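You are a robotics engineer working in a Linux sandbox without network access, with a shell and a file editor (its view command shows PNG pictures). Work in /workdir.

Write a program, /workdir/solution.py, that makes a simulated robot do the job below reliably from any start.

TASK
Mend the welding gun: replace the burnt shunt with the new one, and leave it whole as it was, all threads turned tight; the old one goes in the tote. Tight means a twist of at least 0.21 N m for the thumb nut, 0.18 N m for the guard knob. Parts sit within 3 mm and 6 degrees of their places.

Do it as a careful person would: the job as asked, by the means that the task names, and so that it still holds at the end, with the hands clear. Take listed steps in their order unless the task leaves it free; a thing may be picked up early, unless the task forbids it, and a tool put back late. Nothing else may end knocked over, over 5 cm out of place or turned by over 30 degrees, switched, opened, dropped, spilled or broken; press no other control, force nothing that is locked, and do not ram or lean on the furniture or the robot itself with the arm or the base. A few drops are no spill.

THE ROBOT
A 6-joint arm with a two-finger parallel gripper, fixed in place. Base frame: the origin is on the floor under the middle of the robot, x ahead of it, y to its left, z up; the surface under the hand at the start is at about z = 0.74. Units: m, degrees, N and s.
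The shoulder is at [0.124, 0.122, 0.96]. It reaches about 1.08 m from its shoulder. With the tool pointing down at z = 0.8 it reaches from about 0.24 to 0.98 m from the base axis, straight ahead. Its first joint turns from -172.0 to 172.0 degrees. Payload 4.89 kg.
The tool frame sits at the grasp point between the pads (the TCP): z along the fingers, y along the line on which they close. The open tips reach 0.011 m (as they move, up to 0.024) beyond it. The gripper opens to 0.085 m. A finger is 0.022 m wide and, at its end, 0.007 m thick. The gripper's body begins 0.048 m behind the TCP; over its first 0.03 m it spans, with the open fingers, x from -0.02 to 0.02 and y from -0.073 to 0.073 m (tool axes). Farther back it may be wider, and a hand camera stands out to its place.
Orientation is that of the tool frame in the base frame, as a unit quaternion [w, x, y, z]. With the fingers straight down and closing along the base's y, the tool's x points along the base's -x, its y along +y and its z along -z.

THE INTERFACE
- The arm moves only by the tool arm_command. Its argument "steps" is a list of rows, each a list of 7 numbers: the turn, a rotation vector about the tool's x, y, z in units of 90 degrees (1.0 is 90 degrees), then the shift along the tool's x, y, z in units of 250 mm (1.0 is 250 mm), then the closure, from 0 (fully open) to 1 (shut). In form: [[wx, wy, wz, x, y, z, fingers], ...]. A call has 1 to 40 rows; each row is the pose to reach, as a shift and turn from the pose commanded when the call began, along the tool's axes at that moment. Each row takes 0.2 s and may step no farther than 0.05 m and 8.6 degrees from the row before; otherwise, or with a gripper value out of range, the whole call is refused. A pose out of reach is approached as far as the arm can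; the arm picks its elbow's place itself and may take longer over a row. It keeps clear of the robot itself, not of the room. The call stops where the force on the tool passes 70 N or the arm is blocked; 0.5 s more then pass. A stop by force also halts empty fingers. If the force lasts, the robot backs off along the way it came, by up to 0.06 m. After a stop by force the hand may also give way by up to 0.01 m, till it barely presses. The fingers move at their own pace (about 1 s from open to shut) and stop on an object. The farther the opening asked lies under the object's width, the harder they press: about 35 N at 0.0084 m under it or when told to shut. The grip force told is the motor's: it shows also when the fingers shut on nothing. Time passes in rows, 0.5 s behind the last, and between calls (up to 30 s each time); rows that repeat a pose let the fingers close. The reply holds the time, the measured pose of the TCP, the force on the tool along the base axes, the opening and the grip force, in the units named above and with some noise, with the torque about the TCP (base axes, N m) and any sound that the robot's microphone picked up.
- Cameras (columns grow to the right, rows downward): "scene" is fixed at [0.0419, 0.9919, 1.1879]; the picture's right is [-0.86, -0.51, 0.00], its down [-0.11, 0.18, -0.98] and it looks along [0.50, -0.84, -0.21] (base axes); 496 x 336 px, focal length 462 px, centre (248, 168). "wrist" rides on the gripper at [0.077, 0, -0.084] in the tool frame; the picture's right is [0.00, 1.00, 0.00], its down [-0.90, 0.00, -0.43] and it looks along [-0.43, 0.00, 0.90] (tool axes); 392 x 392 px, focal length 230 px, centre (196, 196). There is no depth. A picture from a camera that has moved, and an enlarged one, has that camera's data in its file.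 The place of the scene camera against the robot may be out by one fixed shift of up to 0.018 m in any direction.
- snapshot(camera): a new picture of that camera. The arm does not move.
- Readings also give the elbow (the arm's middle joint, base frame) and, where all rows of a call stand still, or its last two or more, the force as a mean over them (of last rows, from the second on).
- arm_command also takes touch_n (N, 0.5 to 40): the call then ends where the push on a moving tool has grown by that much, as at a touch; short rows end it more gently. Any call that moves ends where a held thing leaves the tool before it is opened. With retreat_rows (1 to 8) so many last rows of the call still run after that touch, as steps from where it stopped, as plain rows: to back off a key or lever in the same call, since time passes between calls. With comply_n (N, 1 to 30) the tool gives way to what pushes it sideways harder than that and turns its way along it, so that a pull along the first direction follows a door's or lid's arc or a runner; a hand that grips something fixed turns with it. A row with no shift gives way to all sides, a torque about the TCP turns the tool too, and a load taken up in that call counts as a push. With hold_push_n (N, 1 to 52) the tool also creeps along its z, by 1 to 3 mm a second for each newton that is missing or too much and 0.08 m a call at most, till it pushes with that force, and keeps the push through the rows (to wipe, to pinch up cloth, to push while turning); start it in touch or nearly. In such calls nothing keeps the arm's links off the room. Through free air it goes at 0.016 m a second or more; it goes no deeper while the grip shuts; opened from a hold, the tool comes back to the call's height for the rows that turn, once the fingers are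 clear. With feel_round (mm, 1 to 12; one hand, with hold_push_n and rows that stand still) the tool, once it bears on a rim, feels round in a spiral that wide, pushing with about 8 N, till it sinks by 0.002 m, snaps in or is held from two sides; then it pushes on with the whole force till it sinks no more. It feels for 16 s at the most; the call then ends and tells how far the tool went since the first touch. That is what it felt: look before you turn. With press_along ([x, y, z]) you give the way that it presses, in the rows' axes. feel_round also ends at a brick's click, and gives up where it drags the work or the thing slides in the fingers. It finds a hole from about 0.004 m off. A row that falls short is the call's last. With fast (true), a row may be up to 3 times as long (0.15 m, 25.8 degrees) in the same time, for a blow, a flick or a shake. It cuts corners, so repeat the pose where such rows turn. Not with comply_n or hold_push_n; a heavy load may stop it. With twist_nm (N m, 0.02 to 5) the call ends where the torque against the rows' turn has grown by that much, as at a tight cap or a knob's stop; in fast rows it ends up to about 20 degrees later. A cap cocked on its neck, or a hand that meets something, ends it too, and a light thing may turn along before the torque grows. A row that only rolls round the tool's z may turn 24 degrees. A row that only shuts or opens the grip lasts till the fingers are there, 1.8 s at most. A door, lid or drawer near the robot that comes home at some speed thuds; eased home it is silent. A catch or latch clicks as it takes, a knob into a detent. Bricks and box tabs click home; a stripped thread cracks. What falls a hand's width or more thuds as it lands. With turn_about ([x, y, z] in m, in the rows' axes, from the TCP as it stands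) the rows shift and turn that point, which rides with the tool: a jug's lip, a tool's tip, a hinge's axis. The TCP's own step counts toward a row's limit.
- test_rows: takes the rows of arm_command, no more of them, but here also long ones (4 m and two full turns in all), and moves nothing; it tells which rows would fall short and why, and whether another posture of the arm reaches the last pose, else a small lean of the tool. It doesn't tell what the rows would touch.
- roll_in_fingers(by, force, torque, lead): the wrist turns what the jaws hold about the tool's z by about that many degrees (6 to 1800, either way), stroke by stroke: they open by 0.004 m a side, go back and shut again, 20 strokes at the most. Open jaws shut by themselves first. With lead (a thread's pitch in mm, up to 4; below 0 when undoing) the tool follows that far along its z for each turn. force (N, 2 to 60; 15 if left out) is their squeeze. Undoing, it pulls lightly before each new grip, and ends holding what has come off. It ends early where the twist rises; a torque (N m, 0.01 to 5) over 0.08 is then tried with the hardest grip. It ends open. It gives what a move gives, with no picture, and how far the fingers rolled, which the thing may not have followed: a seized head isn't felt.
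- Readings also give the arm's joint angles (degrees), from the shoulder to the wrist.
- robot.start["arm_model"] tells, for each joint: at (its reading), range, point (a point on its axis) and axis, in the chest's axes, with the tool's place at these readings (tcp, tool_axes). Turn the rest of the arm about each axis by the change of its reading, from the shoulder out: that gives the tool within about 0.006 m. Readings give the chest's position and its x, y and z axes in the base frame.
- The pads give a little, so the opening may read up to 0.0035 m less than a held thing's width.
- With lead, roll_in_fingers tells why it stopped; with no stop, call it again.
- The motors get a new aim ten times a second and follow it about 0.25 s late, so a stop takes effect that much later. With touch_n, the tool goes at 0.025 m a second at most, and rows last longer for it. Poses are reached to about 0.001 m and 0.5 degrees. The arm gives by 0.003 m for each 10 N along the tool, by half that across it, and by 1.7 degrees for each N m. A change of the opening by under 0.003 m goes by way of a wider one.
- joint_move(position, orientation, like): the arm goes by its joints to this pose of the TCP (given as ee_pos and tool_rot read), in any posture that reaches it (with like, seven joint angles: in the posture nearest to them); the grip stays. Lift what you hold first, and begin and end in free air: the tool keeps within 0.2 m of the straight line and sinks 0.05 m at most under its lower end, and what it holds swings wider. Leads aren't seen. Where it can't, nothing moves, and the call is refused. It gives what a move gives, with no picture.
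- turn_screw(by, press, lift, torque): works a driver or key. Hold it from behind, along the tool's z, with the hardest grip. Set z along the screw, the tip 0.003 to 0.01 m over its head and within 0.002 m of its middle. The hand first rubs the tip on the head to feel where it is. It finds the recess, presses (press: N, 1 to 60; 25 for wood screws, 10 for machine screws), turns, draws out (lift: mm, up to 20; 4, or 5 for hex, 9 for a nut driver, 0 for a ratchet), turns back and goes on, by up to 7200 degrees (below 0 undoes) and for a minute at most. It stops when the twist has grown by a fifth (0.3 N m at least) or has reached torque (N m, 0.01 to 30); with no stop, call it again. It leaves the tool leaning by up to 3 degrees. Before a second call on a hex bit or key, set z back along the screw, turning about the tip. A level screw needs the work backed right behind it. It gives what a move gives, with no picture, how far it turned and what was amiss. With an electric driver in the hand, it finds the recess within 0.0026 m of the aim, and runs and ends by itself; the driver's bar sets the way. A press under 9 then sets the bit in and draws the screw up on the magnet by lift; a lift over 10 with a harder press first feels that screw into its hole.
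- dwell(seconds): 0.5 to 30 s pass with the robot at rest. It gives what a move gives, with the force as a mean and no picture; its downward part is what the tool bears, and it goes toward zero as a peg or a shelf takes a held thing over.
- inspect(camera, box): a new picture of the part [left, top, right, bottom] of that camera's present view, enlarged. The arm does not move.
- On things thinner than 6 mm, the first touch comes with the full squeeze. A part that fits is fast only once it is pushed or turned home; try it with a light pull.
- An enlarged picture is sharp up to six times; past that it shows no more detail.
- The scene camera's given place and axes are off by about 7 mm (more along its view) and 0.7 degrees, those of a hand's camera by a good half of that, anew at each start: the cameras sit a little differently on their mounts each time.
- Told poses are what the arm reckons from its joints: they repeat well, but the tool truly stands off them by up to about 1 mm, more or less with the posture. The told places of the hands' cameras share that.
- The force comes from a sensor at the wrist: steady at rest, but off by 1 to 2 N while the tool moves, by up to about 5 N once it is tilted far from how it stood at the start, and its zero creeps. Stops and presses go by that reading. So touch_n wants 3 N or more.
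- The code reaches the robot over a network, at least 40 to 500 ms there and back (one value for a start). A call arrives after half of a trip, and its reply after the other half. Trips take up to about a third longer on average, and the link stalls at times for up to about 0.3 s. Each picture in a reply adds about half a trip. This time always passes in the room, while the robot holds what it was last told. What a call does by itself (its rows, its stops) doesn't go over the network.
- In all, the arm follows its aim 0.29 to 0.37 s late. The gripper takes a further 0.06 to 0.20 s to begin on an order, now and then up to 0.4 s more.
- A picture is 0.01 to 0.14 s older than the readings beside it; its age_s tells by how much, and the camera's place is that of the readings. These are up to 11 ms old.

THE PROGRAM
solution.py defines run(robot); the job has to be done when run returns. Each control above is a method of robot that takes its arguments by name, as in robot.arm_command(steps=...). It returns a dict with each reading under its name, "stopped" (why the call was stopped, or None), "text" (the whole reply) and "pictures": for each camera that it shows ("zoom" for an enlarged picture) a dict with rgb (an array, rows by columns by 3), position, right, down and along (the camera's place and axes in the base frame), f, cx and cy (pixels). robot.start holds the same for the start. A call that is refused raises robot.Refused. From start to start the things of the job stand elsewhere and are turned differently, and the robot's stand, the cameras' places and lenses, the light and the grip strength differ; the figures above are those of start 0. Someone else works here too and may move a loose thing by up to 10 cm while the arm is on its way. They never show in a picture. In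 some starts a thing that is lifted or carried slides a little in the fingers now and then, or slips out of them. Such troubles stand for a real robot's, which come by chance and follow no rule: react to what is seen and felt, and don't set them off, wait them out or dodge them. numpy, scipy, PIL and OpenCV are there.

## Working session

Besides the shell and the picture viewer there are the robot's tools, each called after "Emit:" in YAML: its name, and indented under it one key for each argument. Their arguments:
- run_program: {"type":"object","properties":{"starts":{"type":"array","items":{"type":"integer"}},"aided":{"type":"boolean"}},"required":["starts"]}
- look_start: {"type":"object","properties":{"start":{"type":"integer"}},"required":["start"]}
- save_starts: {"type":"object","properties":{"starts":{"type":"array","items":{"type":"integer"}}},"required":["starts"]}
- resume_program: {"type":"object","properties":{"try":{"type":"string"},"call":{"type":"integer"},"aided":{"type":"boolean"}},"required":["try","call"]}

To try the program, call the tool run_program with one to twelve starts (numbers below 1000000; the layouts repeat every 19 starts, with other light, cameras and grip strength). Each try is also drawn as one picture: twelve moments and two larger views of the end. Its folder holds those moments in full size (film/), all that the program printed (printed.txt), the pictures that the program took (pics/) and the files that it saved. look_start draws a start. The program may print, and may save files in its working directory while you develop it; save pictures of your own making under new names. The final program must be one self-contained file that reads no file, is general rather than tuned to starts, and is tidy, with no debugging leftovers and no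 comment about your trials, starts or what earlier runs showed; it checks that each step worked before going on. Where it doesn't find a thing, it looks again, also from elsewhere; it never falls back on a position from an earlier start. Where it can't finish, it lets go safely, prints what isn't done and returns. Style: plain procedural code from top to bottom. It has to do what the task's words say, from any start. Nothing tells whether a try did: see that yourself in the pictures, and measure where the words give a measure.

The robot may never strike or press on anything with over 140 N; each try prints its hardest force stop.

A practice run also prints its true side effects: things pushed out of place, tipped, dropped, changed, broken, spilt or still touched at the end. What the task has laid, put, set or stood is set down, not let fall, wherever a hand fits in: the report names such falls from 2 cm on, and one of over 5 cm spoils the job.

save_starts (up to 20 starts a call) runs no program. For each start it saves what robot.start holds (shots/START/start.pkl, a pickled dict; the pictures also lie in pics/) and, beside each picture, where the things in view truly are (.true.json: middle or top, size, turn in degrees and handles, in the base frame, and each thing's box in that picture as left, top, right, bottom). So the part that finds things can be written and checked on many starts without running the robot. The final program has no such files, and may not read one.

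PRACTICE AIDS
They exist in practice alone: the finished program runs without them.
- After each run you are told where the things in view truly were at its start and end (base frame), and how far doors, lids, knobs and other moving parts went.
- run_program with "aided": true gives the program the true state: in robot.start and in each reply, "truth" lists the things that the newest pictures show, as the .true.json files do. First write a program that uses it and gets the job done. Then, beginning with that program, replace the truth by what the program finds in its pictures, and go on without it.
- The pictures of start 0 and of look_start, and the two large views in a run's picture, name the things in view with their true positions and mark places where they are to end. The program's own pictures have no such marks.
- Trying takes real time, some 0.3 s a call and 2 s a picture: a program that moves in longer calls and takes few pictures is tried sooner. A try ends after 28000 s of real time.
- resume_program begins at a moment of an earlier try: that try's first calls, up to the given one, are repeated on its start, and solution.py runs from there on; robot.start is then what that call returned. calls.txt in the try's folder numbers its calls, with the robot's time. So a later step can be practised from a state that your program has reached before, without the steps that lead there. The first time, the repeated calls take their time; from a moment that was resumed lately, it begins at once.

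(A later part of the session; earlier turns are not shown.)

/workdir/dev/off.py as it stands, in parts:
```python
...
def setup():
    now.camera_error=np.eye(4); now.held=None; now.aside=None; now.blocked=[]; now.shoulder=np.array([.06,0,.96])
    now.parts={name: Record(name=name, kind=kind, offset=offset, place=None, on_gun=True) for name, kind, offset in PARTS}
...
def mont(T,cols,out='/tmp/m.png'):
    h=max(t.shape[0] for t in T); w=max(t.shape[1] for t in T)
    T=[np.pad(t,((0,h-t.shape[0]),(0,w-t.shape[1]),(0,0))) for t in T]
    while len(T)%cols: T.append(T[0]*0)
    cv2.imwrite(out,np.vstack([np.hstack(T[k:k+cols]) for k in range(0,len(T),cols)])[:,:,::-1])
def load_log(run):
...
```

```bash
cd /workdir; for s in 42 44 53; do echo == $s; grep -v "^   #" runs/038_start$s/log.txt | grep -v "^   @\|STATE\|CAL\|HOLD" | cut -c1-175 | head -48; done
```

```text
== 42
Done: find the gun, the tote and the new shunt.
DROP knob at [-0.179 -0.116  0.151]
Trying again: the knob was let go on purpose.
   POINTS knob [[-0.09, -0.042, 0.008]] TRUE [([-0.085, -0.043, 0.026], -173, 90)]
   EXAM knob @16 0.51 ([-0.092, -0.046, 0.027], [92.0, -0.0, 104.0]) from [-0.09, -0.042, 0.008]
   EXAM knob @19 0.34 ([0.017, -0.046, 0.115], [81.0, 0.0, 92.0]) from [0.0, -0.052, 0.133]
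   POINTS knob [[0.046, -0.217, 0.05], [0.146, -0.317, 0.043], [0.076, -0.242, 0.015], [0.181, -0.337, 0.008]] TRUE [([-0.085, -0.043, 0.026], -173, 90)]
   EXAM knob @22 0.28 ([0.009, -0.183, 0.013], [27.0, 0.0, -29.0]) from [0.046, -0.217, 0.05]
   EXAM knob @25 0.18 ([0.124, -0.296, 0.031], [86.0, 0.0, -176.0]) from [0.146, -0.317, 0.043]
   EXAM knob @28 0.05 ([0.08, -0.254, 0.017], [68.0, 0.0, -11.0]) from [0.076, -0.242, 0.015]
   EXAM knob @31 0.09 ([0.142, -0.301, 0.013], [68.0, 0.0, -97.0]) from [0.181, -0.337, 0.008]
   POINTS knob [[0.038, -0.21, 0.064], [-0.123, 0.185, 0.008], [0.068, -0.235, 0.022], [0.113, -0.374, 0.071]] TRUE [([-0.085, -0.043, 0.026], -173, 90)]
   EXAM knob @38 0.31 ([-0.001, -0.199, 0.054], [92.0, 0.0, -0.0]) from [0.038, -0.21, 0.064]
   EXAM knob @41 0.25 ([-0.088, 0.202, 0.026], [112.0, 0.0, 1.0]) from [-0.123, 0.185, 0.008]
   EXAM knob @44 0.11 ([0.11, -0.355, 0.095], [56.0, 0.0, 174.0]) from [0.113, -0.374, 0.071]
   POINTS knob [[-0.13, 0.18, 0.015], [-0.049, -0.19, 0.092], [-0.009, -0.195, 0.106], [0.051, -0.21, 0.064]] TRUE [([-0.085, -0.043, 0.026], -173, 90)]
   EXAM knob @51 0.23 ([-0.024, -0.211, 0.093], [112.0, 0.0, -3.0]) from [-0.049, -0.19, 0.092]
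   EXAM knob @54 0.23 ([-0.013, -0.213, 0.095], [113.0, 0.0, -2.0]) from [-0.009, -0.195, 0.106]
   POINTS knob [[0.016, 0.214, 0.029]] TRUE [([-0.085, -0.043, 0.026], -173, 90)]
   EXAM knob @61 0.21 ([-0.007, 0.21, 0.01], [91.0, 0.0, -93.0]) from [0.016, 0.214, 0.029]
   POINTS knob [[-0.409, 0.118, 0.05], [0.025, 0.714, 0.008], [-0.414, 0.178, 0.008], [0.09, 0.689, 0.015]] TRUE [([-0.085, -0.043, 0.026], -173, 90)]
   EXAM knob @68 0.19 ([-0.432, 0.124, 0.077], [108.0, 0.0, -135.0]) from [-0.409, 0.118, 0.05]
   EXAM knob @71 0.1 ([0.063, 0.711, 0.024], [94.0, 0.0, -5.0]) from [0.025, 0.714, 0.008]
   EXAM knob @74 0.18 ([-0.447, 0.14, 0.019], [122.0, -0.0, 177.0]) from [-0.414, 0.178, 0.008]
   EXAM knob @77 0.16 ([0.129, 0.706, 0.038], [100.0, 0.0, -5.0]) from [0.09, 0.689, 0.015]
   POINTS knob [[0.211, -0.711, 0.008], [0.246, -0.73, 0.008]] TRUE [([-0.085, -0.043, 0.026], -173, 90)]
   EXAM knob @84 0.09 ([0.237, -0.71, 0.012], [69.0, 0.0, 139.0]) from [0.211, -0.711, 0.008]
   EXAM knob @87 0.08 ([0.241, -0.721, 0.047], [84.0, -0.0, -173.0]) from [0.246, -0.73, 0.008]
   POINTS knob [[-0.014, -0.716, 0.008], [-0.415, -0.222, 0.008], [-0.385, -0.287, 0.148], [0.0, -0.216, 0.008]] TRUE [([-0.085, -0.043, 0.026], -173, 90)]
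   EXAM knob @94 0.06 ([-0.001, -0.714, 0.01], [67.0, -0.0, -179.0]) from [-0.014, -0.716, 0.008]
   EXAM knob @97 0.26 ([-0.42, -0.266, 0.01], [53.0, 0.0, -45.0]) from [-0.415, -0.222, 0.008]
   EXAM knob @100 0.1 ([-0.414, -0.312, 0.131], [113.0, 0.0, -24.0]) from [-0.385, -0.287, 0.148]
   EXAM knob @103 0.3 ([-0.025, -0.177, 0.011], [98.0, 0.0, -3.0]) from [0.0, -0.216, 0.008]
   LOCATE knob None TRUE [([-0.085, -0.043, 0.026], -173, 90)] t 840.1
Trying again: the knob is nowhere to be seen.
   POINTS knob [[-0.09, -0.042, 0.008]] TRUE [([-0.085, -0.043, 0.026], -173, 90)]
   EXAM knob @110 0.52 ([-0.091, -0.044, 0.028], [84.0, 0.0, 101.0]) from [-0.09, -0.042, 0.008]
   EXAM knob @113 0.35 ([0.032, -0.046, 0.115], [125.0, 0.0, -92.0]) from [0.0, -0.052, 0.133]
   POINTS knob [[0.051, -0.217, 0.05], [0.081, -0.247, 0.008], [0.146, -0.317, 0.043], [0.181, -0.337, 0.008]] TRUE [([-0.085, -0.043, 0.026], -173, 90)]
   EXAM knob @116 0.3 ([0.013, -0.199, 0.054], [94.0, 0.0, 1.0]) from [0.051, -0.217, 0.05]
   EXAM knob @119 0.04 ([0.072, -0.252, 0.019], [68.0, 0.0, -8.0]) from [0.081, -0.247, 0.008]
   EXAM knob @122 0.2 ([0.123, -0.296, 0.03], [86.0, 0.0, -178.0]) from [0.146, -0.317, 0.043]
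   EXAM knob @125 0.1 ([0.141, -0.3, 0.014], [67.0, 0.0, -99.0]) from [0.181, -0.337, 0.008]
   POINTS knob [[0.038, -0.212, 0.057], [-0.123, 0.182, 0.008], [0.068, -0.237, 0.015]] TRUE [([-0.085, -0.043, 0.026], -173, 90)]
   EXAM knob @132 0.31 ([0.003, -0.199, 0.054], [93.0, 0.0, 1.0]) from [0.038, -0.212, 0.057]
   EXAM knob @135 0.23 ([-0.09, 0.195, 0.029], [72.0, 0.0, -6.0]) from [-0.123, 0.182, 0.008]
   EXAM knob @138 0.14 ([0.041, -0.269, 0.023], [92.0, 0.0, -79.0]) from [0.068, -0.237, 0.015]
   POINTS knob [[-0.124, 0.184, 0.008], [0.056, -0.211, 0.057], [-0.009, -0.196, 0.106], [-0.049, -0.191, 0.092]] TRUE [([-0.085, -0.043, 0.026], -173, 90)]
== 44
Done: find the gun, the tote and the new shunt.
DROP knob at [-0.19 -0.12  0.15]
Trying again: the knob was let go on purpose.
   POINTS knob [[-0.148, 0.09, 0.008]] TRUE [([-0.15, 0.089, 0.011], 116, 180)]
   EXAM knob @16 0.74 ([-0.149, 0.089, 0.012], [178.0, -0.0, 78.0]) from [-0.148, 0.09, 0.008]
   LOCATE knob ([-0.149, 0.089, 0.012], [178.0, -0.0, 78.0]) TRUE [([-0.15, 0.089, 0.011], 116, 180)] t 223.1
   FETCH knob merit -0.0103 ease 0.01 tcp [-0.149, 0.089, 0.025] h 168 up [0.0, 0.0, -1.0] w 0.048 awk 137 stance up [0.86, 0.14, -0.5]
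   LIFT True calls 2 shift [-0.0, 0.0]
   POINTS knob [[-0.187, -0.105, 0.008]] TRUE [([-0.184, -0.108, 0.011], 13, 180)]
   EXAM knob @27 0.73 ([-0.185, -0.108, 0.012], [175.0, 0.0, -131.0]) from [-0.187, -0.105, 0.008]
   LOCATE knob ([-0.185, -0.108, 0.012], [175.0, 0.0, -131.0]) TRUE [([-0.184, -0.108, 0.011], 13, 180)] t 340.9
   FETCH knob merit -0.0081 ease 0.0087 tcp [-0.185, -0.101, 0.024] h -80 up [0.86, 0.07, -0.5] w 0.048 awk 93 stance up [-0.59, 0.0, -0.81]
   LIFT True calls 2 shift [0.0, 0.001]
   POINTS knob [] TRUE [([-0.185, -0.123, 0.016], -92, 90)]
   EXAM knob @38 0.72 ([-0.184, -0.123, 0.016], [85.0, 0.0, -2.0]) from [-0.185, -0.108, 0.012]
   LOCATE knob ([-0.184, -0.123, 0.016], [85.0, 0.0, -2.0]) TRUE [([-0.185, -0.123, 0.016], -92, 90)] t 472.2
   FETCH knob merit 0.0061 ease 0.0098 tcp [-0.185, -0.136, 0.027] h 88 up [0.71, -0.0, -0.71] w 0.048 awk 18 stance up [-0.53, 0.0, -0.85]
   LIFT True calls 2 shift [-0.0, -0.001]
Trying again: the knob does not stand level yet.
   POINTS knob [[-0.194, -0.106, 0.008]] TRUE [([-0.189, -0.117, 0.011], -18, 0)]
   EXAM knob @49 0.61 ([-0.191, -0.119, 0.01], [41.0, 0.0, 127.0]) from [-0.194, -0.106, 0.008]
   EXAM knob @52 0.55 ([-0.191, -0.12, 0.01], [38.0, 0.0, 129.0]) from [-0.184, -0.123, 0.016]
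   POINTS knob [[-0.199, -0.121, 0.008], [0.076, -0.22, 0.043], [0.111, -0.24, 0.008], [0.036, -0.206, 0.085]] TRUE [([-0.189, -0.117, 0.011], -18, 0)]
   EXAM knob @55 0.6 ([-0.188, -0.117, 0.011], [0.0, 0.0, 180.0]) from [-0.199, -0.121, 0.008]
   EXAM knob @59 0.3 ([0.038, -0.195, 0.025], [116.0, 0.0, 3.0]) from [0.076, -0.22, 0.043]
   EXAM knob @62 0.16 ([0.142, -0.214, 0.021], [67.0, -0.0, 110.0]) from [0.111, -0.24, 0.008]
   EXAM knob @65 0.19 ([-0.001, -0.218, 0.083], [112.0, 0.0, 6.0]) from [0.036, -0.206, 0.085]
   POINTS knob [[-0.199, -0.118, 0.008], [0.071, -0.223, 0.043], [-0.399, -0.058, 0.071], [0.106, -0.243, 0.008]] TRUE [([-0.189, -0.117, 0.011], -18, 0)]
   EXAM knob @72 0.43 ([-0.439, -0.058, 0.048], [78.0, 0.0, -90.0]) from [-0.399, -0.058, 0.071]
   POINTS knob [[-0.197, -0.114, 0.008], [0.028, -0.204, 0.071], [0.058, -0.229, 0.036], [0.088, -0.254, 0.008]] TRUE [([-0.189, -0.117, 0.011], -18, 0)]
   EXAM knob @79 0.2 ([0.007, -0.219, 0.091], [113.0, 0.0, 4.0]) from [0.028, -0.204, 0.071]
   EXAM knob @82 0.33 ([0.018, -0.194, 0.022], [116.0, 0.0, 2.0]) from [0.058, -0.229, 0.036]
   EXAM knob @85 0.05 ([0.098, -0.254, 0.013], [62.0, 0.0, 58.0]) from [0.088, -0.254, 0.008]
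   POINTS knob [[0.213, 0.316, 0.008], [0.218, 0.706, 0.008]] TRUE [([-0.189, -0.117, 0.011], -18, 0)]
   LOCATE knob ([-0.191, -0.119, 0.01], [41.0, 0.0, 127.0]) TRUE [([-0.189, -0.117, 0.011], -18, 0)] t 890.2
   FETCH knob merit 0.0076 ease 0.0094 tcp [-0.184, -0.114, 0.023] h -143 up [0.5, 0.0, -0.87] w 0.048 awk 11 stance up [0.0, 0.0, -1.0]
   LIFT True calls 2 shift [-0.0, -0.0]
   POINTS knob [] TRUE [([-0.188, -0.116, 0.013], -99, 47)]
   EXAM knob @100 0.78 ([-0.188, -0.117, 0.012], [56.0, -0.0, -169.0]) from [-0.191, -0.119, 0.01]
   LOCATE knob ([-0.188, -0.117, 0.012], [56.0, -0.0, -169.0]) TRUE [([-0.188, -0.116, 0.013], -99, 47)] t 994.8
   FETCH knob merit 0.0072 ease 0.0096 tcp [-0.189, -0.11, 0.026] h 101 up [-0.24, -0.0, -0.97] w 0.048 awk 18 stance up [0.53, 0.0, -0.85]
   LIFT True calls 2 shift [-0.0, -0.0]
   POINTS knob [] TRUE [([-0.189, -0.121, 0.011], -91, 0)]
   EXAM knob @111 0.6 ([-0.188, -0.123, 0.013], [22.0, 0.0, -157.0]) from [-0.188, -0.117, 0.012]
   POINTS knob [[-0.2, -0.123, 0.008], [0.075, -0.223, 0.043], [0.11, -0.243, 0.008], [-0.395, -0.108, 0.064]] TRUE [([-0.189, -0.121, 0.011], -91, 0)]
   EXAM knob @114 0.16 ([0.114, -0.217, 0.074], [123.0, 0.0, -107.0]) from [0.075, -0.223, 0.043]
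   EXAM knob @117 0.12 ([0.131, -0.237, 0.015], [69.0, 0.0, 112.0]) from [0.11, -0.243, 0.008]
   EXAM knob @120 0.32 ([-0.412, -0.143, 0.025], [89.0, -0.0, -90.0]) from [-0.395, -0.108, 0.064]
== 53
Done: find the gun, the tote and the new shunt.
DROP knob at [-0.011  0.077  0.15 ]
Trying again: the knob was let go on purpose.
   POINTS knob [[-0.139, 0.539, 0.008], [0.003, -0.02, 0.12]] TRUE [([-0.137, 0.534, 0.013], 125, 47)]
   EXAM knob @16 0.61 ([-0.14, 0.533, 0.01], [61.0, 0.0, -171.0]) from [-0.139, 0.539, 0.008]
   EXAM knob @19 0.31 ([0.028, -0.036, 0.098], [114.0, 0.0, 0.0]) from [0.003, -0.02, 0.12]
   EXAM knob @22 0.36 ([-0.033, -0.07, 0.128], [106.0, -0.0, 94.0]) from [0.0, -0.052, 0.132]
   POINTS knob [[-0.132, 0.539, 0.008], [-0.047, 0.207, 0.008]] TRUE [([-0.137, 0.534, 0.013], 125, 47)]
   EXAM knob @25 0.41 ([-0.061, 0.18, 0.011], [98.0, 0.0, 177.0]) from [-0.047, 0.207, 0.008]
   POINTS knob [[-0.135, 0.538, 0.008], [0.021, 0.213, 0.008], [-0.054, 0.209, 0.008], [0.038, 0.251, 0.071]] TRUE [([-0.137, 0.534, 0.013], 125, 47)]
   EXAM knob @32 0.29 ([0.007, 0.173, 0.011], [85.0, 0.0, 6.0]) from [0.021, 0.213, 0.008]
   EXAM knob @35 0.17 ([0.022, 0.231, 0.106], [58.0, 0.0, 11.0]) from [0.038, 0.251, 0.071]
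   POINTS knob [[0.052, 0.19, 0.064], [-0.036, 0.2, 0.022]] TRUE [([-0.137, 0.534, 0.013], 125, 47)]
   EXAM knob @42 0.19 ([0.096, 0.181, 0.082], [91.0, 0.0, -179.0]) from [0.052, 0.19, 0.064]
   EXAM knob @45 0.46 ([-0.025, 0.152, 0.023], [112.0, 0.0, -159.0]) from [-0.036, 0.2, 0.022]
   POINTS knob [[-0.132, 0.537, 0.008], [-0.051, 0.208, 0.008], [0.02, 0.215, 0.008]] TRUE [([-0.137, 0.534, 0.013], 125, 47)]
   POINTS knob [[-0.137, 0.539, 0.008], [-0.045, 0.206, 0.008], [0.09, 0.214, 0.022]] TRUE [([-0.137, 0.534, 0.013], 125, 47)]
   LOCATE knob ([-0.14, 0.533, 0.01], [61.0, 0.0, -171.0]) TRUE [([-0.137, 0.534, 0.013], 125, 47)] t 479.5
   FETCH knob merit -0.0001 ease 0.0086 tcp [-0.138, 0.537, 0.028] h 99 up [0.49, -0.23, -0.84] w 0.048 awk 45 stance up [0.87, 0.0, -0.5]
   POINTS knob [[-0.139, 0.539, 0.008], [0.003, -0.019, 0.12]] TRUE [([-0.137, 0.534, 0.013], 125, 47)]
   EXAM knob @64 0.62 ([-0.14, 0.533, 0.01], [61.0, 0.0, -169.0]) from [-0.139, 0.539, 0.008]
   EXAM knob @67 0.32 ([0.028, -0.036, 0.098], [115.0, 0.0, -1.0]) from [0.003, -0.019, 0.12]
   EXAM knob @70 0.29 ([-0.019, -0.078, 0.121], [62.0, 0.0, -146.0]) from [0.0, -0.052, 0.132]
   POINTS knob [[-0.135, 0.536, 0.008], [-0.047, 0.207, 0.008]] TRUE [([-0.137, 0.534, 0.013], 125, 47)]
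   EXAM knob @73 0.42 ([-0.061, 0.18, 0.011], [98.0, 0.0, 176.0]) from [-0.047, 0.207, 0.008]
   POINTS knob [[-0.135, 0.538, 0.008], [0.021, 0.213, 0.008], [-0.046, 0.209, 0.008], [0.038, 0.252, 0.071]] TRUE [([-0.137, 0.534, 0.013], 125, 47)]
   EXAM knob @80 0.28 ([0.006, 0.171, 0.01], [88.0, -0.0, 15.0]) from [0.021, 0.213, 0.008]
   EXAM knob @83 0.15 ([0.017, 0.229, 0.1], [84.0, 0.0, -15.0]) from [0.038, 0.252, 0.071]
   POINTS knob [[0.052, 0.19, 0.064], [-0.036, 0.207, 0.008]] TRUE [([-0.137, 0.534, 0.013], 125, 47)]
   EXAM knob @90 0.2 ([0.09, 0.179, 0.044], [109.0, 0.0, 178.0]) from [0.052, 0.19, 0.064]
   POINTS knob [[-0.132, 0.537, 0.008], [-0.051, 0.208, 0.008], [0.02, 0.215, 0.008]] TRUE [([-0.137, 0.534, 0.013], 125, 47)]
   LOCATE knob ([-0.14, 0.533, 0.01], [61.0, 0.0, -169.0]) TRUE [([-0.137, 0.534, 0.013], 125, 47)] t 784.8
   FETCH knob merit -0.0007 ease 0.0096 tcp [-0.138, 0.538, 0.028] h -79 up [-0.46, 0.23, -0.86] w 0.048 awk 58 stance up [-0.64, 0.0, -0.77]
   POINTS knob [[-0.138, 0.539, 0.008], [0.007, -0.016, 0.127]] TRUE [([-0.137, 0.534, 0.013], 125, 47)]
   EXAM knob @105 0.59 ([-0.14, 0.533, 0.01], [61.0, 0.0, -169.0]) from [-0.138, 0.539, 0.008]
   EXAM knob @108 0.33 ([0.027, -0.035, 0.093], [103.0, 0.0, 1.0]) from [0.007, -0.016, 0.127]
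   EXAM knob @111 0.33 ([-0.024, -0.065, 0.124], [60.0, 0.0, -33.0]) from [0.0, -0.052, 0.132]
   POINTS knob [[-0.135, 0.535, 0.008], [-0.046, 0.207, 0.008]] TRUE [([-0.137, 0.534, 0.013], 125, 47)]
   EXAM knob @114 0.42 ([-0.061, 0.18, 0.013], [96.0, 0.0, -179.0]) from [-0.046, 0.207, 0.008]
   POINTS knob [[-0.135, 0.538, 0.008], [0.021, 0.213, 0.008], [-0.05, 0.213, 0.015], [0.038, 0.252, 0.071]] TRUE [([-0.137, 0.534, 0.013], 125, 47)]
   EXAM knob @121 0.26 ([0.01, 0.173, 0.01], [85.0, -0.0, 8.0]) from [0.021, 0.213, 0.008]
   EXAM knob @124 0.18 ([0.021, 0.231, 0.107], [60.0, 0.0, 12.0]) from [0.038, 0.252, 0.071]
   POINTS knob [[0.052, 0.19, 0.064], [-0.036, 0.207, 0.008]] TRUE [([-0.137, 0.534, 0.013], 125, 47)]
   EXAM knob @131 0.17 ([0.085, 0.181, 0.084], [93.0, 0.0, 178.0]) from [0.052, 0.19, 0.064]
   POINTS knob [[-0.133, 0.537, 0.008], [-0.044, 0.208, 0.008], [0.019, 0.215, 0.015]] TRUE [([-0.137, 0.534, 0.013], 125, 47)]
   POINTS knob [[-0.137, 0.539, 0.008], [-0.045, 0.206, 0.008], [0.089, 0.213, 0.022]] TRUE [([-0.137, 0.534, 0.013], 125, 47)]
   EXAM knob @142 0.29 ([0.097, 0.248, 0.01], [76.0, 0.0, -121.0]) from [0.089, 0.213, 0.022]
   POINTS knob [[-0.03, -0.21, 0.008], [0.072, -0.694, 0.008]] TRUE [([-0.137, 0.534, 0.013], 125, 47)]
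```

```bash
cd /workdir; grep -A14 "FETCH" runs/038_start53/log.txt | cut -c1-230 | head -50; echo; grep -v "^   #" runs/038_start39/log.txt | grep -v "^   @\|STATE\|CAL\|HOLD" | cut -c1-175
```

```text
   FETCH knob merit -0.0001 ease 0.0086 tcp [-0.138, 0.537, 0.028] h 99 up [0.49, -0.23, -0.84] w 0.048 awk 45 stance up [0.87, 0.0, -0.5]
   #237 t499 arm_1  p[0.8678, 0.129, 1.0898] h-135.0 tl0.3 j7 -45.4 F[0.38, -0.06, 0.23] Tz-0.01 o0.048 
   #238 t503 arm_15  p[0.8503, 0.215, 1.0894] h-35.7 tl0.2 j7 -138.4 F[0.29, -0.44, 0.18] Tz-0.01 o0.0484 
   #239 t506 arm_7  p[0.9815, 0.2504, 1.0905] h-35.6 tl32.2 j7 -141.3 F[-0.12, -0.27, 1.46] Tz0.03 o0.0484 
   #240 t514 arm_40 {'touch_n': 8} p[1.017, 0.2596, 0.9048] h-35.8 tl32.7 j7 -141.1 F[-0.75, -0.44, 1.28] Tz0.05 o0.0484 
   #241 t519 arm_18 {'touch_n': 8} p[1.0294, 0.2629, 0.8304] h-36.4 tl32.8 j7 -140.5 F[-0.61, -0.76, 1.31] Tz0.05 o0.048 the upper arm leant on something, up to 38 N | hardest press of base, trunk or arm so far: 38 N
   #242 t522 arm_34 {'touch_n': 4} p[1.0296, 0.2619, 0.8375] h-36.6 tl33.4 j7 -140.5 F[-0.6, -0.1, 0.5] Tz-0.03 o0.0484 the upper arm leant on something, up to 75 N | hardest press of base, trunk or arm so far: 74 N | stops so far
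   #243 t524 arm_3  p[1.0293, 0.262, 0.8399] h-36.6 tl33.4 j7 -140.5 F[-0.6, -0.46, 0.96] Tz0.02 o0.0484 the upper arm leant on something, up to 9 N | hardest press of base, trunk or arm so far: 74 N | stops so far: 1
   #244 t525 arm_1  p[1.0293, 0.262, 0.8399] h-36.6 tl33.4 j7 -140.5 F[-0.63, -0.42, 1.02] Tz0.04 o0.0484 the upper arm leant on something, up to 5 N | hardest press of base, trunk or arm so far: 74 N | stops so far: 1
   #245 t529 arm_15 {'touch_n': 15} p[1.0223, 0.2492, 0.8978] h-36.6 tl33.4 j7 -141.2 F[-0.74, -0.31, 1.01] Tz0.01 o0.0484 the upper arm leant on something, up to 5 N | hardest press of base, trunk or arm so far: 74 N | stops so f
   #246 t531 arm_7  p[0.9903, 0.2413, 1.0896] h-36.6 tl33.4 j7 -141.3 F[-0.88, -0.09, 1.36] Tz0.03 o0.048 hardest press of base, trunk or arm so far: 74 N | stops so far: 1
   #247 t533 arm_7  p[0.8518, 0.205, 1.0898] h-36.6 tl0.3 j7 -138.2 F[-0.47, -0.62, 0.23] Tz0.0 o0.0484 hardest press of base, trunk or arm so far: 74 N | stops so far: 1
   #248 t538 arm_18  p[0.4884, 0.6983, 1.0914] h-135.0 tl0.2 j7 4.0 F[0.2, -0.18, 0.39] Tz-0.03 o0.048 hardest press of base, trunk or arm so far: 74 N | stops so far: 1
   #249 t540 arm_3  p[0.4884, 0.6972, 1.0905] h-135.0 tl0.2 j7 4.0 F[0.31, -0.48, 0.27] Tz-0.01 o0.048 hardest press of base, trunk or arm so far: 74 N | stops so far: 1
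   #251 t542 arm_7  p[0.5707, 0.5248, 1.0897] h-135.3 tl0.3 j7 -9.4 F[0.86, -0.76, -0.02] Tz-0.02 o0.048 hardest press of base, trunk or arm so far: 74 N | stops so far: 1
--
   FETCH knob merit -0.0007 ease 0.0096 tcp [-0.138, 0.538, 0.028] h -79 up [-0.46, 0.23, -0.86] w 0.048 awk 58 stance up [-0.64, 0.0, -0.77]
   #367 t798 arm_1  p[0.8677, 0.1285, 1.0896] h-135.0 tl0.0 j7 -45.3 F[1.43, -0.18, 0.1] Tz-0.02 o0.0484 hardest press of base, trunk or arm so far: 74 N | stops so far: 1
   #368 t802 arm_16  p[0.9772, 0.2487, 1.0905] h146.1 tl30.7 j7 37.3 F[-0.18, -0.09, 1.35] Tz-0.03 o0.0484 hardest press of base, trunk or arm so far: 74 N | stops so far: 1
   #369 t811 arm_40 {'touch_n': 8} p[1.0147, 0.2587, 0.9075] h146.1 tl30.7 j7 37.5 F[-0.36, -0.05, 1.37] Tz-0.01 o0.0484 hardest press of base, trunk or arm so far: 74 N | stops so far: 1
   #370 t816 arm_19 {'touch_n': 8} p[1.0309, 0.2641, 0.8316] h146.6 tl31.0 j7 37.1 F[-0.25, -0.03, 1.48] Tz-0.03 o0.048 the upper arm leant on something, up to 45 N | hardest press of base, trunk or arm so far: 74 N | stops so far
   #371 t819 arm_35 {'touch_n': 4} p[1.0315, 0.2635, 0.8433] h146.5 tl31.4 j7 37.0 F[-0.1, -0.5, 1.0] Tz0.01 o0.0484 the upper arm leant on something, up to 78 N | hardest press of base, trunk or arm so far: 78 N | stops so far: 2
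   #372 t820 arm_3  p[1.0318, 0.2635, 0.8449] h146.4 tl31.4 j7 37.1 F[-0.2, -0.06, 0.87] Tz-0.04 o0.0484 the upper arm leant on something, up to 8 N | hardest press of base, trunk or arm so far: 78 N | stops so far: 2
   #373 t821 arm_1  p[1.0318, 0.2635, 0.8448] h146.4 tl31.4 j7 37.1 F[-0.11, -0.01, 0.85] Tz-0.01 o0.0484 the upper arm leant on something, up to 5 N | hardest press of base, trunk or arm so far: 78 N | stops so far: 2
   #374 t825 arm_15 {'touch_n': 15} p[1.0259, 0.2509, 0.904] h146.4 tl31.4 j7 36.4 F[-0.61, 0.01, 0.87] Tz-0.02 o0.0484 the upper arm leant on something, up to 5 N | hardest press of base, trunk or arm so far: 78 N | stops so far:
   #375 t828 arm_7  p[0.984, 0.2402, 1.0891] h146.4 tl31.4 j7 36.2 F[-0.53, -0.22, 1.51] Tz0.02 o0.0484 hardest press of base, trunk or arm so far: 78 N | stops so far: 2
   #376 t830 arm_6  p[0.8518, 0.2054, 1.0901] h146.5 tl0.3 j7 38.7 F[-0.29, -0.14, 0.31] Tz0.0 o0.048 hardest press of base, trunk or arm so far: 78 N | stops so far: 2
   #377 t834 arm_18  p[0.4884, 0.6976, 1.0935] h-135.2 tl0.3 j7 4.2 F[0.51, -0.23, 0.09] Tz-0.02 o0.0484 hardest press of base, trunk or arm so far: 78 N | stops so far: 2
   #378 t836 arm_3  p[0.4884, 0.6968, 1.0893] h-134.7 tl0.3 j7 3.6 F[0.84, -0.38, 0.31] Tz-0.01 o0.048 hardest press of base, trunk or arm so far: 78 N | stops so far: 2
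   #380 t838 arm_7  p[0.5705, 0.5251, 1.0902] h-135.2 tl0.2 j7 -9.5 F[1.06, -0.47, -0.08] Tz0.01 o0.048 hardest press of base, trunk or arm so far: 78 N | stops so far: 2
   #381 t840 arm_3  p[0.5704, 0.5253, 1.0902] h-135.2 tl0.2 j7 -9.5 F[0.94, -0.2, -0.08] Tz-0.01 o0.048 hardest press of base, trunk or arm so far: 78 N | stops so far: 2
--
   FETCH knob merit -0.006 ease 0.0095 tcp [-0.136, 0.528, 0.03] h 18 up [-0.21, -0.49, -0.85] w 0.040999999999999995 awk 72 stance up [0.0, -0.41, -0.91]
   #529 t1156 arm_1  p[0.868, 0.1296, 1.0897] h-134.7 tl0.2 j7 -45.7 F[1.17, -0.19, 0.28] Tz-0.01 o0.0412 hardest press of base, trunk or arm so far: 78 N | stops so far: 2
   #530 t1158 arm_5  p[0.8401, 0.2464, 1.0898] h-117.1 tl0.3 j7 -54.9 F[1.16, -0.29, 0.51] Tz-0.01 o0.0412 hardest press of base, trunk or arm so far: 78 N | stops so far: 2
   #531 t1160 arm_7  p[0.968, 0.287, 1.0896] h-116.9 tl31.9 j7 -50.6 F[0.59, -0.07, 1.73] Tz0.01 o0.0412 hardest press of base, trunk or arm so far: 78 N | stops so far: 2
   #532 t1169 arm_40 {'touch_n': 8} p[0.9926, 0.2932, 0.9038] h-116.9 tl31.9 j7 -50.6 F[0.02, 0.09, 1.26] Tz0.0 o0.0412 hardest press of base, trunk or arm so far: 78 N | stops so far: 2
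   #533 t1174 arm_19 {'touch_n': 8} p[1.0047, 0.2978, 0.8222] h-116.7 tl32.6 j7 -50.6 F[-0.03, 0.29, 1.45] Tz-0.03 o0.0412 hardest press of base, trunk or arm so far: 78 N | stops so far: 2
   #534 t1179 arm_33 {'touch_n': 4} p[1.0162, 0.2887, 0.8161] h-116.6 tl32.7 j7 -51.2 F[0.2, 0.1, 1.0] Tz-0.03 o0.0412 the upper arm leant on something, up to 82 N | hardest press of base, trunk or arm so far: 82 N | stops so far:
   #535 t1181 arm_3  p[1.0152, 0.2894, 0.8182] h-116.5 tl32.7 j7 -51.2 F[0.08, 0.22, 1.17] Tz-0.04 o0.0412 hardest press of base, trunk or arm so far: 82 N | stops so far: 3
   #536 t1182 arm_1  p[1.0152, 0.2894, 0.8181] h-116.5 tl32.7 j7 -51.2 F[0.03, 0.2, 1.15] Tz-0.02 o0.0412 hardest press of base, trunk or arm so far: 82 N | stops so far: 3
   #537 t1186 arm_14 {'touch_n': 15} p[0.9916, 0.3055, 0.8703] h-116.5 tl32.7 j7 -50.0 F[0.07, -0.06, 1.44] Tz0.0 o0.0412 hardest press of base, trunk or arm so far: 82 N | stops so far: 3
Stopped: the knob does not stand level yet. Not done: take off the knob; take off the guard; take off the front nut; take off the rear nut; take off the front washer; take off the rear washer; lay the burnt shunt in the tote; fit 
   #538 t1187 arm_4  p[0.991, 0.3057, 0.9141] h-116.5 tl32.7 j7 -50.0 F[0.09, 0.08, 1.16] Tz-0.03 o0.0412 hardest press of base, trunk or arm so far: 82 N | stops so far: 3
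   #539 t1189 arm_6  p[0.9859, 0.3039, 1.0392] h-116.5 tl32.7 j7 -50.0 F[0.01, 0.08, 1.65] Tz0.0 o0.0412 hardest press of base, trunk or arm so far: 82 N | stops so far: 3
   #540 t1192 arm_7  p[0.8602, 0.263, 1.0404] h-116.8 tl0.3 j7 -54.1 F[0.19, -0.41, 0.62] Tz-0.02 o0.0412 hardest press of base, trunk or arm so far: 82 N | stops so far: 3
   #541 t1195 arm_13  p[0.593, 0.5932, 1.0408] h-134.6 tl0.3 j7 -7.2 F[1.01, 0.26, 0.54] Tz0.0 o0.0412 hardest press of base, trunk or arm so far: 82 N | stops so far: 3

Done: find the gun, the tote and the new shunt.
DROP knob at [-0.179 -0.117  0.151]
Trying again: the knob was let go on purpose.
   POINTS knob [[-0.22, 0.085, 0.008], [-0.001, -0.014, 0.127], [0.038, -0.024, 0.057]] TRUE [([-0.22, 0.082, 0.011], -159, 180)]
   EXAM knob @16 0.85 ([-0.22, 0.083, 0.012], [176.0, -0.0, 111.0]) from [-0.22, 0.085, 0.008]
   LOCATE knob ([-0.22, 0.083, 0.012], [176.0, -0.0, 111.0]) TRUE [([-0.22, 0.082, 0.011], -159, 180)] t 216.8
   FETCH knob merit -0.0076 ease 0.0093 tcp [-0.218, 0.089, 0.024] h -119 up [0.86, -0.05, -0.5] w 0.048 awk 94 stance up [-0.59, 0.0, -0.81]
   LIFT True calls 2 shift [0.0, 0.0]
   POINTS knob [[-0.185, -0.115, 0.008]] TRUE [([-0.184, -0.122, 0.016], -117, 90)]
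   EXAM knob @27 0.71 ([-0.184, -0.122, 0.016], [90.0, 0.0, 153.0]) from [-0.185, -0.115, 0.008]
   LOCATE knob ([-0.184, -0.122, 0.016], [90.0, 0.0, 153.0]) TRUE [([-0.184, -0.122, 0.016], -117, 90)] t 338.2
   FETCH knob merit 0.005 ease 0.0086 tcp [-0.18, -0.112, 0.028] h 63 up [-0.47, -0.0, -0.88] w 0.048 awk 23 stance up [0.79, 0.0, -0.62]
   LIFT True calls 2 shift [0.0, 0.001]
   POINTS knob [[-0.198, -0.143, 0.008], [-0.181, -0.083, 0.008]] TRUE [([-0.187, -0.131, 0.011], -10, 0)]
   EXAM knob @38 0.83 ([-0.188, -0.131, 0.012], [0.0, 0.0, -180.0]) from [-0.198, -0.143, 0.008]
   LOCATE knob ([-0.188, -0.131, 0.012], [0.0, 0.0, -180.0]) TRUE [([-0.187, -0.131, 0.011], -10, 0)] t 472.3
Done: take off the knob.
Done: take off the guard.
Done: take off the front nut.
Done: take off the rear nut.
Done: take off the front washer.
Done: take off the rear washer.
DROP burnt shunt at [ 0.015 -0.094  0.151]
Trying again: the burnt shunt was let go on purpose.
   POINTS burnt shunt [[0.025, -0.11, 0.008]] TRUE [([0.019, -0.087, 0.026], 156, 90)]
   SILH 0.46 ([0.016, -0.088, 0.022], [113.0, 2.0, 111.0])
   LOCATE burnt shunt ([0.016, -0.088, 0.022], [113.0, 2.0, 111.0]) TRUE [([0.019, -0.087, 0.026], 156, 90)] t 1100.9
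   FETCH burnt shunt merit -0.027 ease -0.0201 tcp [0.023, -0.085, 0.031] h -160 up [0.5, -0.03, -0.87] w 0.062 awk 51 stance up [-0.69, 0.14, -0.71]
Trying again: the hand met something on its way.
   POINTS burnt shunt [[0.021, -0.112, 0.008]] TRUE [([0.019, -0.087, 0.026], 156, 90)]
   SILH 0.4 ([0.016, -0.089, 0.025], [39.0, 1.0, 108.0])
   POINTS burnt shunt [] TRUE [([0.019, -0.087, 0.026], 156, 90)]
   POINTS burnt shunt [] TRUE [([0.019, -0.087, 0.026], 156, 90)]
   LOCATE burnt shunt ([0.016, -0.089, 0.025], [39.0, 1.0, 108.0]) TRUE [([0.019, -0.087, 0.026], 156, 90)] t 1184.3
   FETCH burnt shunt merit -0.019 ease -0.0133 tcp [0.018, -0.088, 0.041] h 18 up [0.5, 0.01, -0.87] w 0.062 awk 25 stance up [0.87, 0.0, -0.5]
Trying again: the hand met something on its way.
   POINTS burnt shunt [[0.028, -0.106, 0.008]] TRUE [([0.019, -0.087, 0.026], 156, 90)]
   SILH 0.44 ([0.015, -0.087, 0.022], [114.0, 4.0, 111.0])
   LOCATE burnt shunt ([0.015, -0.087, 0.022], [114.0, 4.0, 111.0]) TRUE [([0.019, -0.087, 0.026], 156, 90)] t 1256.5
   FETCH burnt shunt merit -0.0392 ease -0.0197 tcp [-0.009, -0.056, 0.037] h 103 up [0.24, -0.41, -0.88] w 0.024 awk 72 stance up [0.0, 0.41, -0.91]
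Trying again: the hand met something on its way.
   POINTS burnt shunt [[0.022, -0.106, 0.008]] TRUE [([0.019, -0.087, 0.026], 156, 90)]
   SILH 0.43 ([0.016, -0.088, 0.022], [113.0, 0.0, 111.0])
   LOCATE burnt shunt ([0.016, -0.088, 0.022], [113.0, 0.0, 111.0]) TRUE [([0.019, -0.087, 0.026], 156, 90)] t 1325.4
   FETCH burnt shunt merit -0.0389 ease -0.023 tcp [0.019, -0.13, 0.042] h -57 up [0.46, 0.39, -0.8] w 0.024 awk 72 stance up [0.0, -0.41, -0.91]
   POINTS burnt shunt [[0.028, -0.106, 0.008]] TRUE [([0.019, -0.087, 0.026], 156, 90)]
   SILH 0.44 ([0.016, -0.088, 0.021], [111.0, 1.0, 111.0])
   LOCATE burnt shunt ([0.016, -0.088, 0.021], [111.0, 1.0, 111.0]) TRUE [([0.019, -0.087, 0.026], 156, 90)] t 1411.7
   FETCH burnt shunt merit -0.0383 ease -0.0225 tcp [0.019, -0.13, 0.042] h 121 up [-0.44, -0.37, -0.82] w 0.024 awk 72 stance up [0.0, 0.41, -0.91]
   LIFT True calls 2 shift [0.0, -0.0]
   POINTS burnt shunt [[-0.131, -0.425, 0.015]] TRUE [([-0.128, -0.433, 0.016], -57, 90)]
   SILH 0.58 ([-0.13, -0.434, 0.016], [89.0, -0.0, 123.0])
   LOCATE burnt shunt ([-0.13, -0.434, 0.016], [89.0, -0.0, 123.0]) TRUE [([-0.128, -0.433, 0.016], -57, 90)] t 1532.5
   FETCH burnt shunt merit 0.0058 ease 0.0094 tcp [-0.12, -0.428, 0.026] h -147 up [0.71, 0.0, -0.71] w 0.062 awk 19 stance up [-0.59, 0.0, -0.81]
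   LIFT True calls 2 shift [0.0, -0.0]
Trying again: the burnt shunt does not stand level yet.
   POINTS burnt shunt [[-0.14, -0.438, 0.015]] TRUE [([-0.132, -0.443, 0.021], -30, 0)]
   SILH 0.94 ([-0.136, -0.444, 0.025], [1.0, 3.0, -30.0])
   LOCATE burnt shunt ([-0.132, -0.442, 0.022], [0.0, 0.0, 150.0]) TRUE [([-0.132, -0.443, 0.021], -30, 0)] t 1651.2
DROP burnt shunt at [-0.132 -0.442  0.15 ]
Trying again: the burnt shunt was let go on purpose.
   POINTS burnt shunt [[-0.144, -0.44, 0.015]] TRUE [([-0.132, -0.446, 0.021], -28, 0)]
   SILH 0.9 ([-0.135, -0.445, 0.022], [-2.0, 0.0, -30.0])
   LOCATE burnt shunt ([-0.132, -0.446, 0.022], [0.0, 0.0, 152.0]) TRUE [([-0.132, -0.446, 0.021], -28, 0)] t 1724.1
Done: lay the burnt shunt in the tote.
Trying again: the new shunt slipped out of the fingers.
   POINTS new shunt [[-0.085, 0.213, 0.057]] TRUE [([-0.073, 0.202, 0.025], 0, 84)]
   SILH 0.43 ([-0.074, 0.205, 0.04], [33.0, -9.0, -39.0])
   LOCATE new shunt ([-0.074, 0.205, 0.04], [33.0, -9.0, -39.0]) TRUE [([-0.073, 0.202, 0.025], 0, 84)] t 1877.2
   FETCH new shunt merit -0.0118 ease 0.0005 tcp [-0.1, 0.231, 0.039] h 147 up [0.0, 0.5, -0.87] w 0.05 awk 11 stance up [0.07, 0.0, -1.0]
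Trying again: the new shunt slipped out of the fingers.
   POINTS new shunt [[-0.028, 0.269, 0.008]] TRUE [([-0.045, 0.276, 0.021], -176, 154)]
   SILH 0.78 ([-0.048, 0.274, 0.02], [179.0, -26.0, 3.0])
   LOCATE new shunt ([-0.048, 0.274, 0.02], [179.0, -26.0, 3.0]) TRUE [([-0.045, 0.276, 0.021], -176, 154)] t 1962.9
   FETCH new shunt merit -0.0048 ease 0.0099 tcp [-0.014, 0.276, 0.065] h -177 up [0.5, -0.01, -0.87] w 0.05 awk 79 stance up [-0.87, 0.0, -0.5]
   LIFT True calls 2 shift [-0.0, 0.0]
   POINTS new shunt [[0.064, 0.373, 0.015]] TRUE [([0.064, 0.374, 0.021], -119, 0)]
   SILH 0.99 ([0.059, 0.373, 0.024], [-10.0, -0.0, 62.0])
   LOCATE new shunt ([0.064, 0.373, 0.022], [0.0, 0.0, -118.0]) TRUE [([0.064, 0.374, 0.021], -119, 0)] t 2074.8
Done: fit the new shunt.
Done: fit the rear washer.
Done: fit the front washer.
Done: fit the rear nut.
DROP front nut at [-0.09   0.023  0.108]
Trying again: the front nut was let go on purpose.
   POINTS front nut [[-0.122, 0.065, 0.008], [-0.192, 0.15, 0.008], [-0.132, 0.097, 0.092]] TRUE [([-0.126, 0.06, 0.009], -18, 0)]
   EXAM front nut @225 1.19 ([-0.126, 0.06, 0.009], [0.0, 0.0, 180.0]) from [-0.122, 0.065, 0.008]
   LOCATE front nut ([-0.126, 0.06, 0.009], [0.0, 0.0, 180.0]) TRUE [([-0.126, 0.06, 0.009], -18, 0)] t 2537.3
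Trying again: the front nut slipped out of the fingers.
   POINTS front nut [[-0.164, 0.059, 0.008], [-0.118, 0.091, 0.022]] TRUE [([-0.16, 0.058, 0.009], 95, 180)]
   EXAM front nut @237 1.11 ([-0.16, 0.058, 0.008], [178.0, -0.0, 61.0]) from [-0.164, 0.059, 0.008]
   LOCATE front nut ([-0.16, 0.058, 0.008], [178.0, -0.0, 61.0]) TRUE [([-0.16, 0.058, 0.009], 95, 180)] t 2619.5
   FETCH front nut merit -0.0111 ease 0.0066 tcp [-0.162, 0.052, 0.023] h 79 up [0.87, 0.04, -0.5] w 0.0474 awk 97 stance up [-0.59, 0.0, -0.81]
   LIFT True calls 2 shift [0.001, -0.001]
   POINTS front nut [[-0.005, 0.301, 0.015], [-0.051, 0.213, 0.12]] TRUE [([-0.005, 0.302, 0.014], 122, 90), ([0.065, 0.0, 0.095], -57, 0)]
   EXAM front nut @248 1.11 ([-0.005, 0.302, 0.014], [90.0, 0.0, 32.0]) from [-0.005, 0.301, 0.015]
   LOCATE front nut ([-0.005, 0.302, 0.014], [90.0, 0.0, 32.0]) TRUE [([-0.005, 0.302, 0.014], 122, 90), ([0.065, 0.0, 0.095], -57, 0)] t 2736.9
   FETCH front nut merit 0.0044 ease 0.0093 tcp [-0.0, 0.294, 0.027] h 122 up [0.5, -0.0, -0.87] w 0.0474 awk 33 stance up [-0.59, 0.0, -0.81]
Trying again: the front nut slipped out of the fingers.
   POINTS front nut [[-0.001, 0.291, 0.008], [-0.054, 0.202, 0.12]] TRUE [([-0.001, 0.29, 0.009], 133, 180), ([0.065, 0.0, 0.095], -57, 0)]
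   EXAM front nut @259 1.12 ([-0.002, 0.29, 0.009], [179.0, 0.0, -138.0]) from [-0.001, 0.291, 0.008]
   LOCATE front nut ([-0.002, 0.29, 0.009], [179.0, 0.0, -138.0]) TRUE [([-0.001, 0.29, 0.009], 133, 180), ([0.065, 0.0, 0.095], -57, 0)] t 2832.5
   FETCH front nut merit -0.0078 ease 0.0098 tcp [0.0, 0.297, 0.023] h -107 up [0.87, 0.01, -0.5] w 0.0474 awk 97 stance up [-0.59, 0.0, -0.81]
   POINTS front nut [[-0.001, 0.29, 0.008], [-0.051, 0.205, 0.12]] TRUE [([-0.001, 0.29, 0.009], 133, 180), ([0.065, 0.0, 0.095], -57, 0)]
   EXAM front nut @270 1.12 ([-0.002, 0.29, 0.008], [179.0, 0.0, -105.0]) from [-0.001, 0.29, 0.008]
   LOCATE front nut ([-0.002, 0.29, 0.008], [179.0, 0.0, -105.0]) TRUE [([-0.001, 0.29, 0.009], 133, 180), ([0.065, 0.0, 0.095], -57, 0)] t 2922.9
   FETCH front nut merit -0.0081 ease 0.0095 tcp [-0.004, 0.297, 0.023] h -74 up [0.87, 0.01, -0.5] w 0.0474 awk 97 stance up [-0.59, 0.0, -0.81]
   LIFT True calls 2 shift [-0.001, 0.0]
   POINTS front nut [[-0.073, 0.3, 0.008]] TRUE [([-0.073, 0.296, 0.014], -60, 90), ([0.065, 0.0, 0.095], -57, 0)]
   EXAM front nut @281 1.08 ([-0.073, 0.296, 0.014], [90.0, 0.0, 30.0]) from [-0.073, 0.3, 0.008]
   LOCATE front nut ([-0.073, 0.296, 0.014], [90.0, 0.0, 30.0]) TRUE [([-0.073, 0.296, 0.014], -60, 90), ([0.065, 0.0, 0.095], -57, 0)] t 3045.5
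   FETCH front nut merit 0.0028 ease 0.0092 tcp [-0.07, 0.291, 0.026] h 120 up [0.26, 0.0, -0.97] w 0.0474 awk 48 stance up [-0.59, 0.0, -0.81]
   LIFT True calls 2 shift [0.0, 0.0]
Trying again: the front nut does not stand level yet.
   POINTS front nut [] TRUE [([-0.069, 0.3, 0.012], -60, 42), ([0.065, 0.0, 0.095], -57, 0)]
   EXAM front nut @292 1.21 ([-0.07, 0.3, 0.011], [43.0, 0.0, 31.0]) from [-0.073, 0.296, 0.014]
   LOCATE front nut ([-0.07, 0.3, 0.011], [43.0, 0.0, 31.0]) TRUE [([-0.069, 0.3, 0.012], -60, 42), ([0.065, 0.0, 0.095], -57, 0)] t 3162.1
   FETCH front nut merit 0.0071 ease 0.0092 tcp [-0.067, 0.295, 0.026] h 121 up [0.26, 0.0, -0.97] w 0.0474 awk 15 stance up [-0.34, 0.0, -0.94]
Out of the test's time
```

```bash
cd /workdir/dev; python - <<'E'
from off import *
setup()
T=[]
for run,ids in (('038_start42',[16,17,18]),('038_start44',[49,50,51]),('038_start53',[16,17,18]),('037_start33',[16,17,18])):
    L=load_log(glob.glob('/workdir/runs/'+run)[0])
    for i in ids:
        im=np.uint8(L[i]['pic']['rgb']); h=im.shape[0]; T.append(cv2.resize(im,(260,260),interpolation=cv2.INTER_AREA))
mont(T,6)
E
```

```text
(no output)
```

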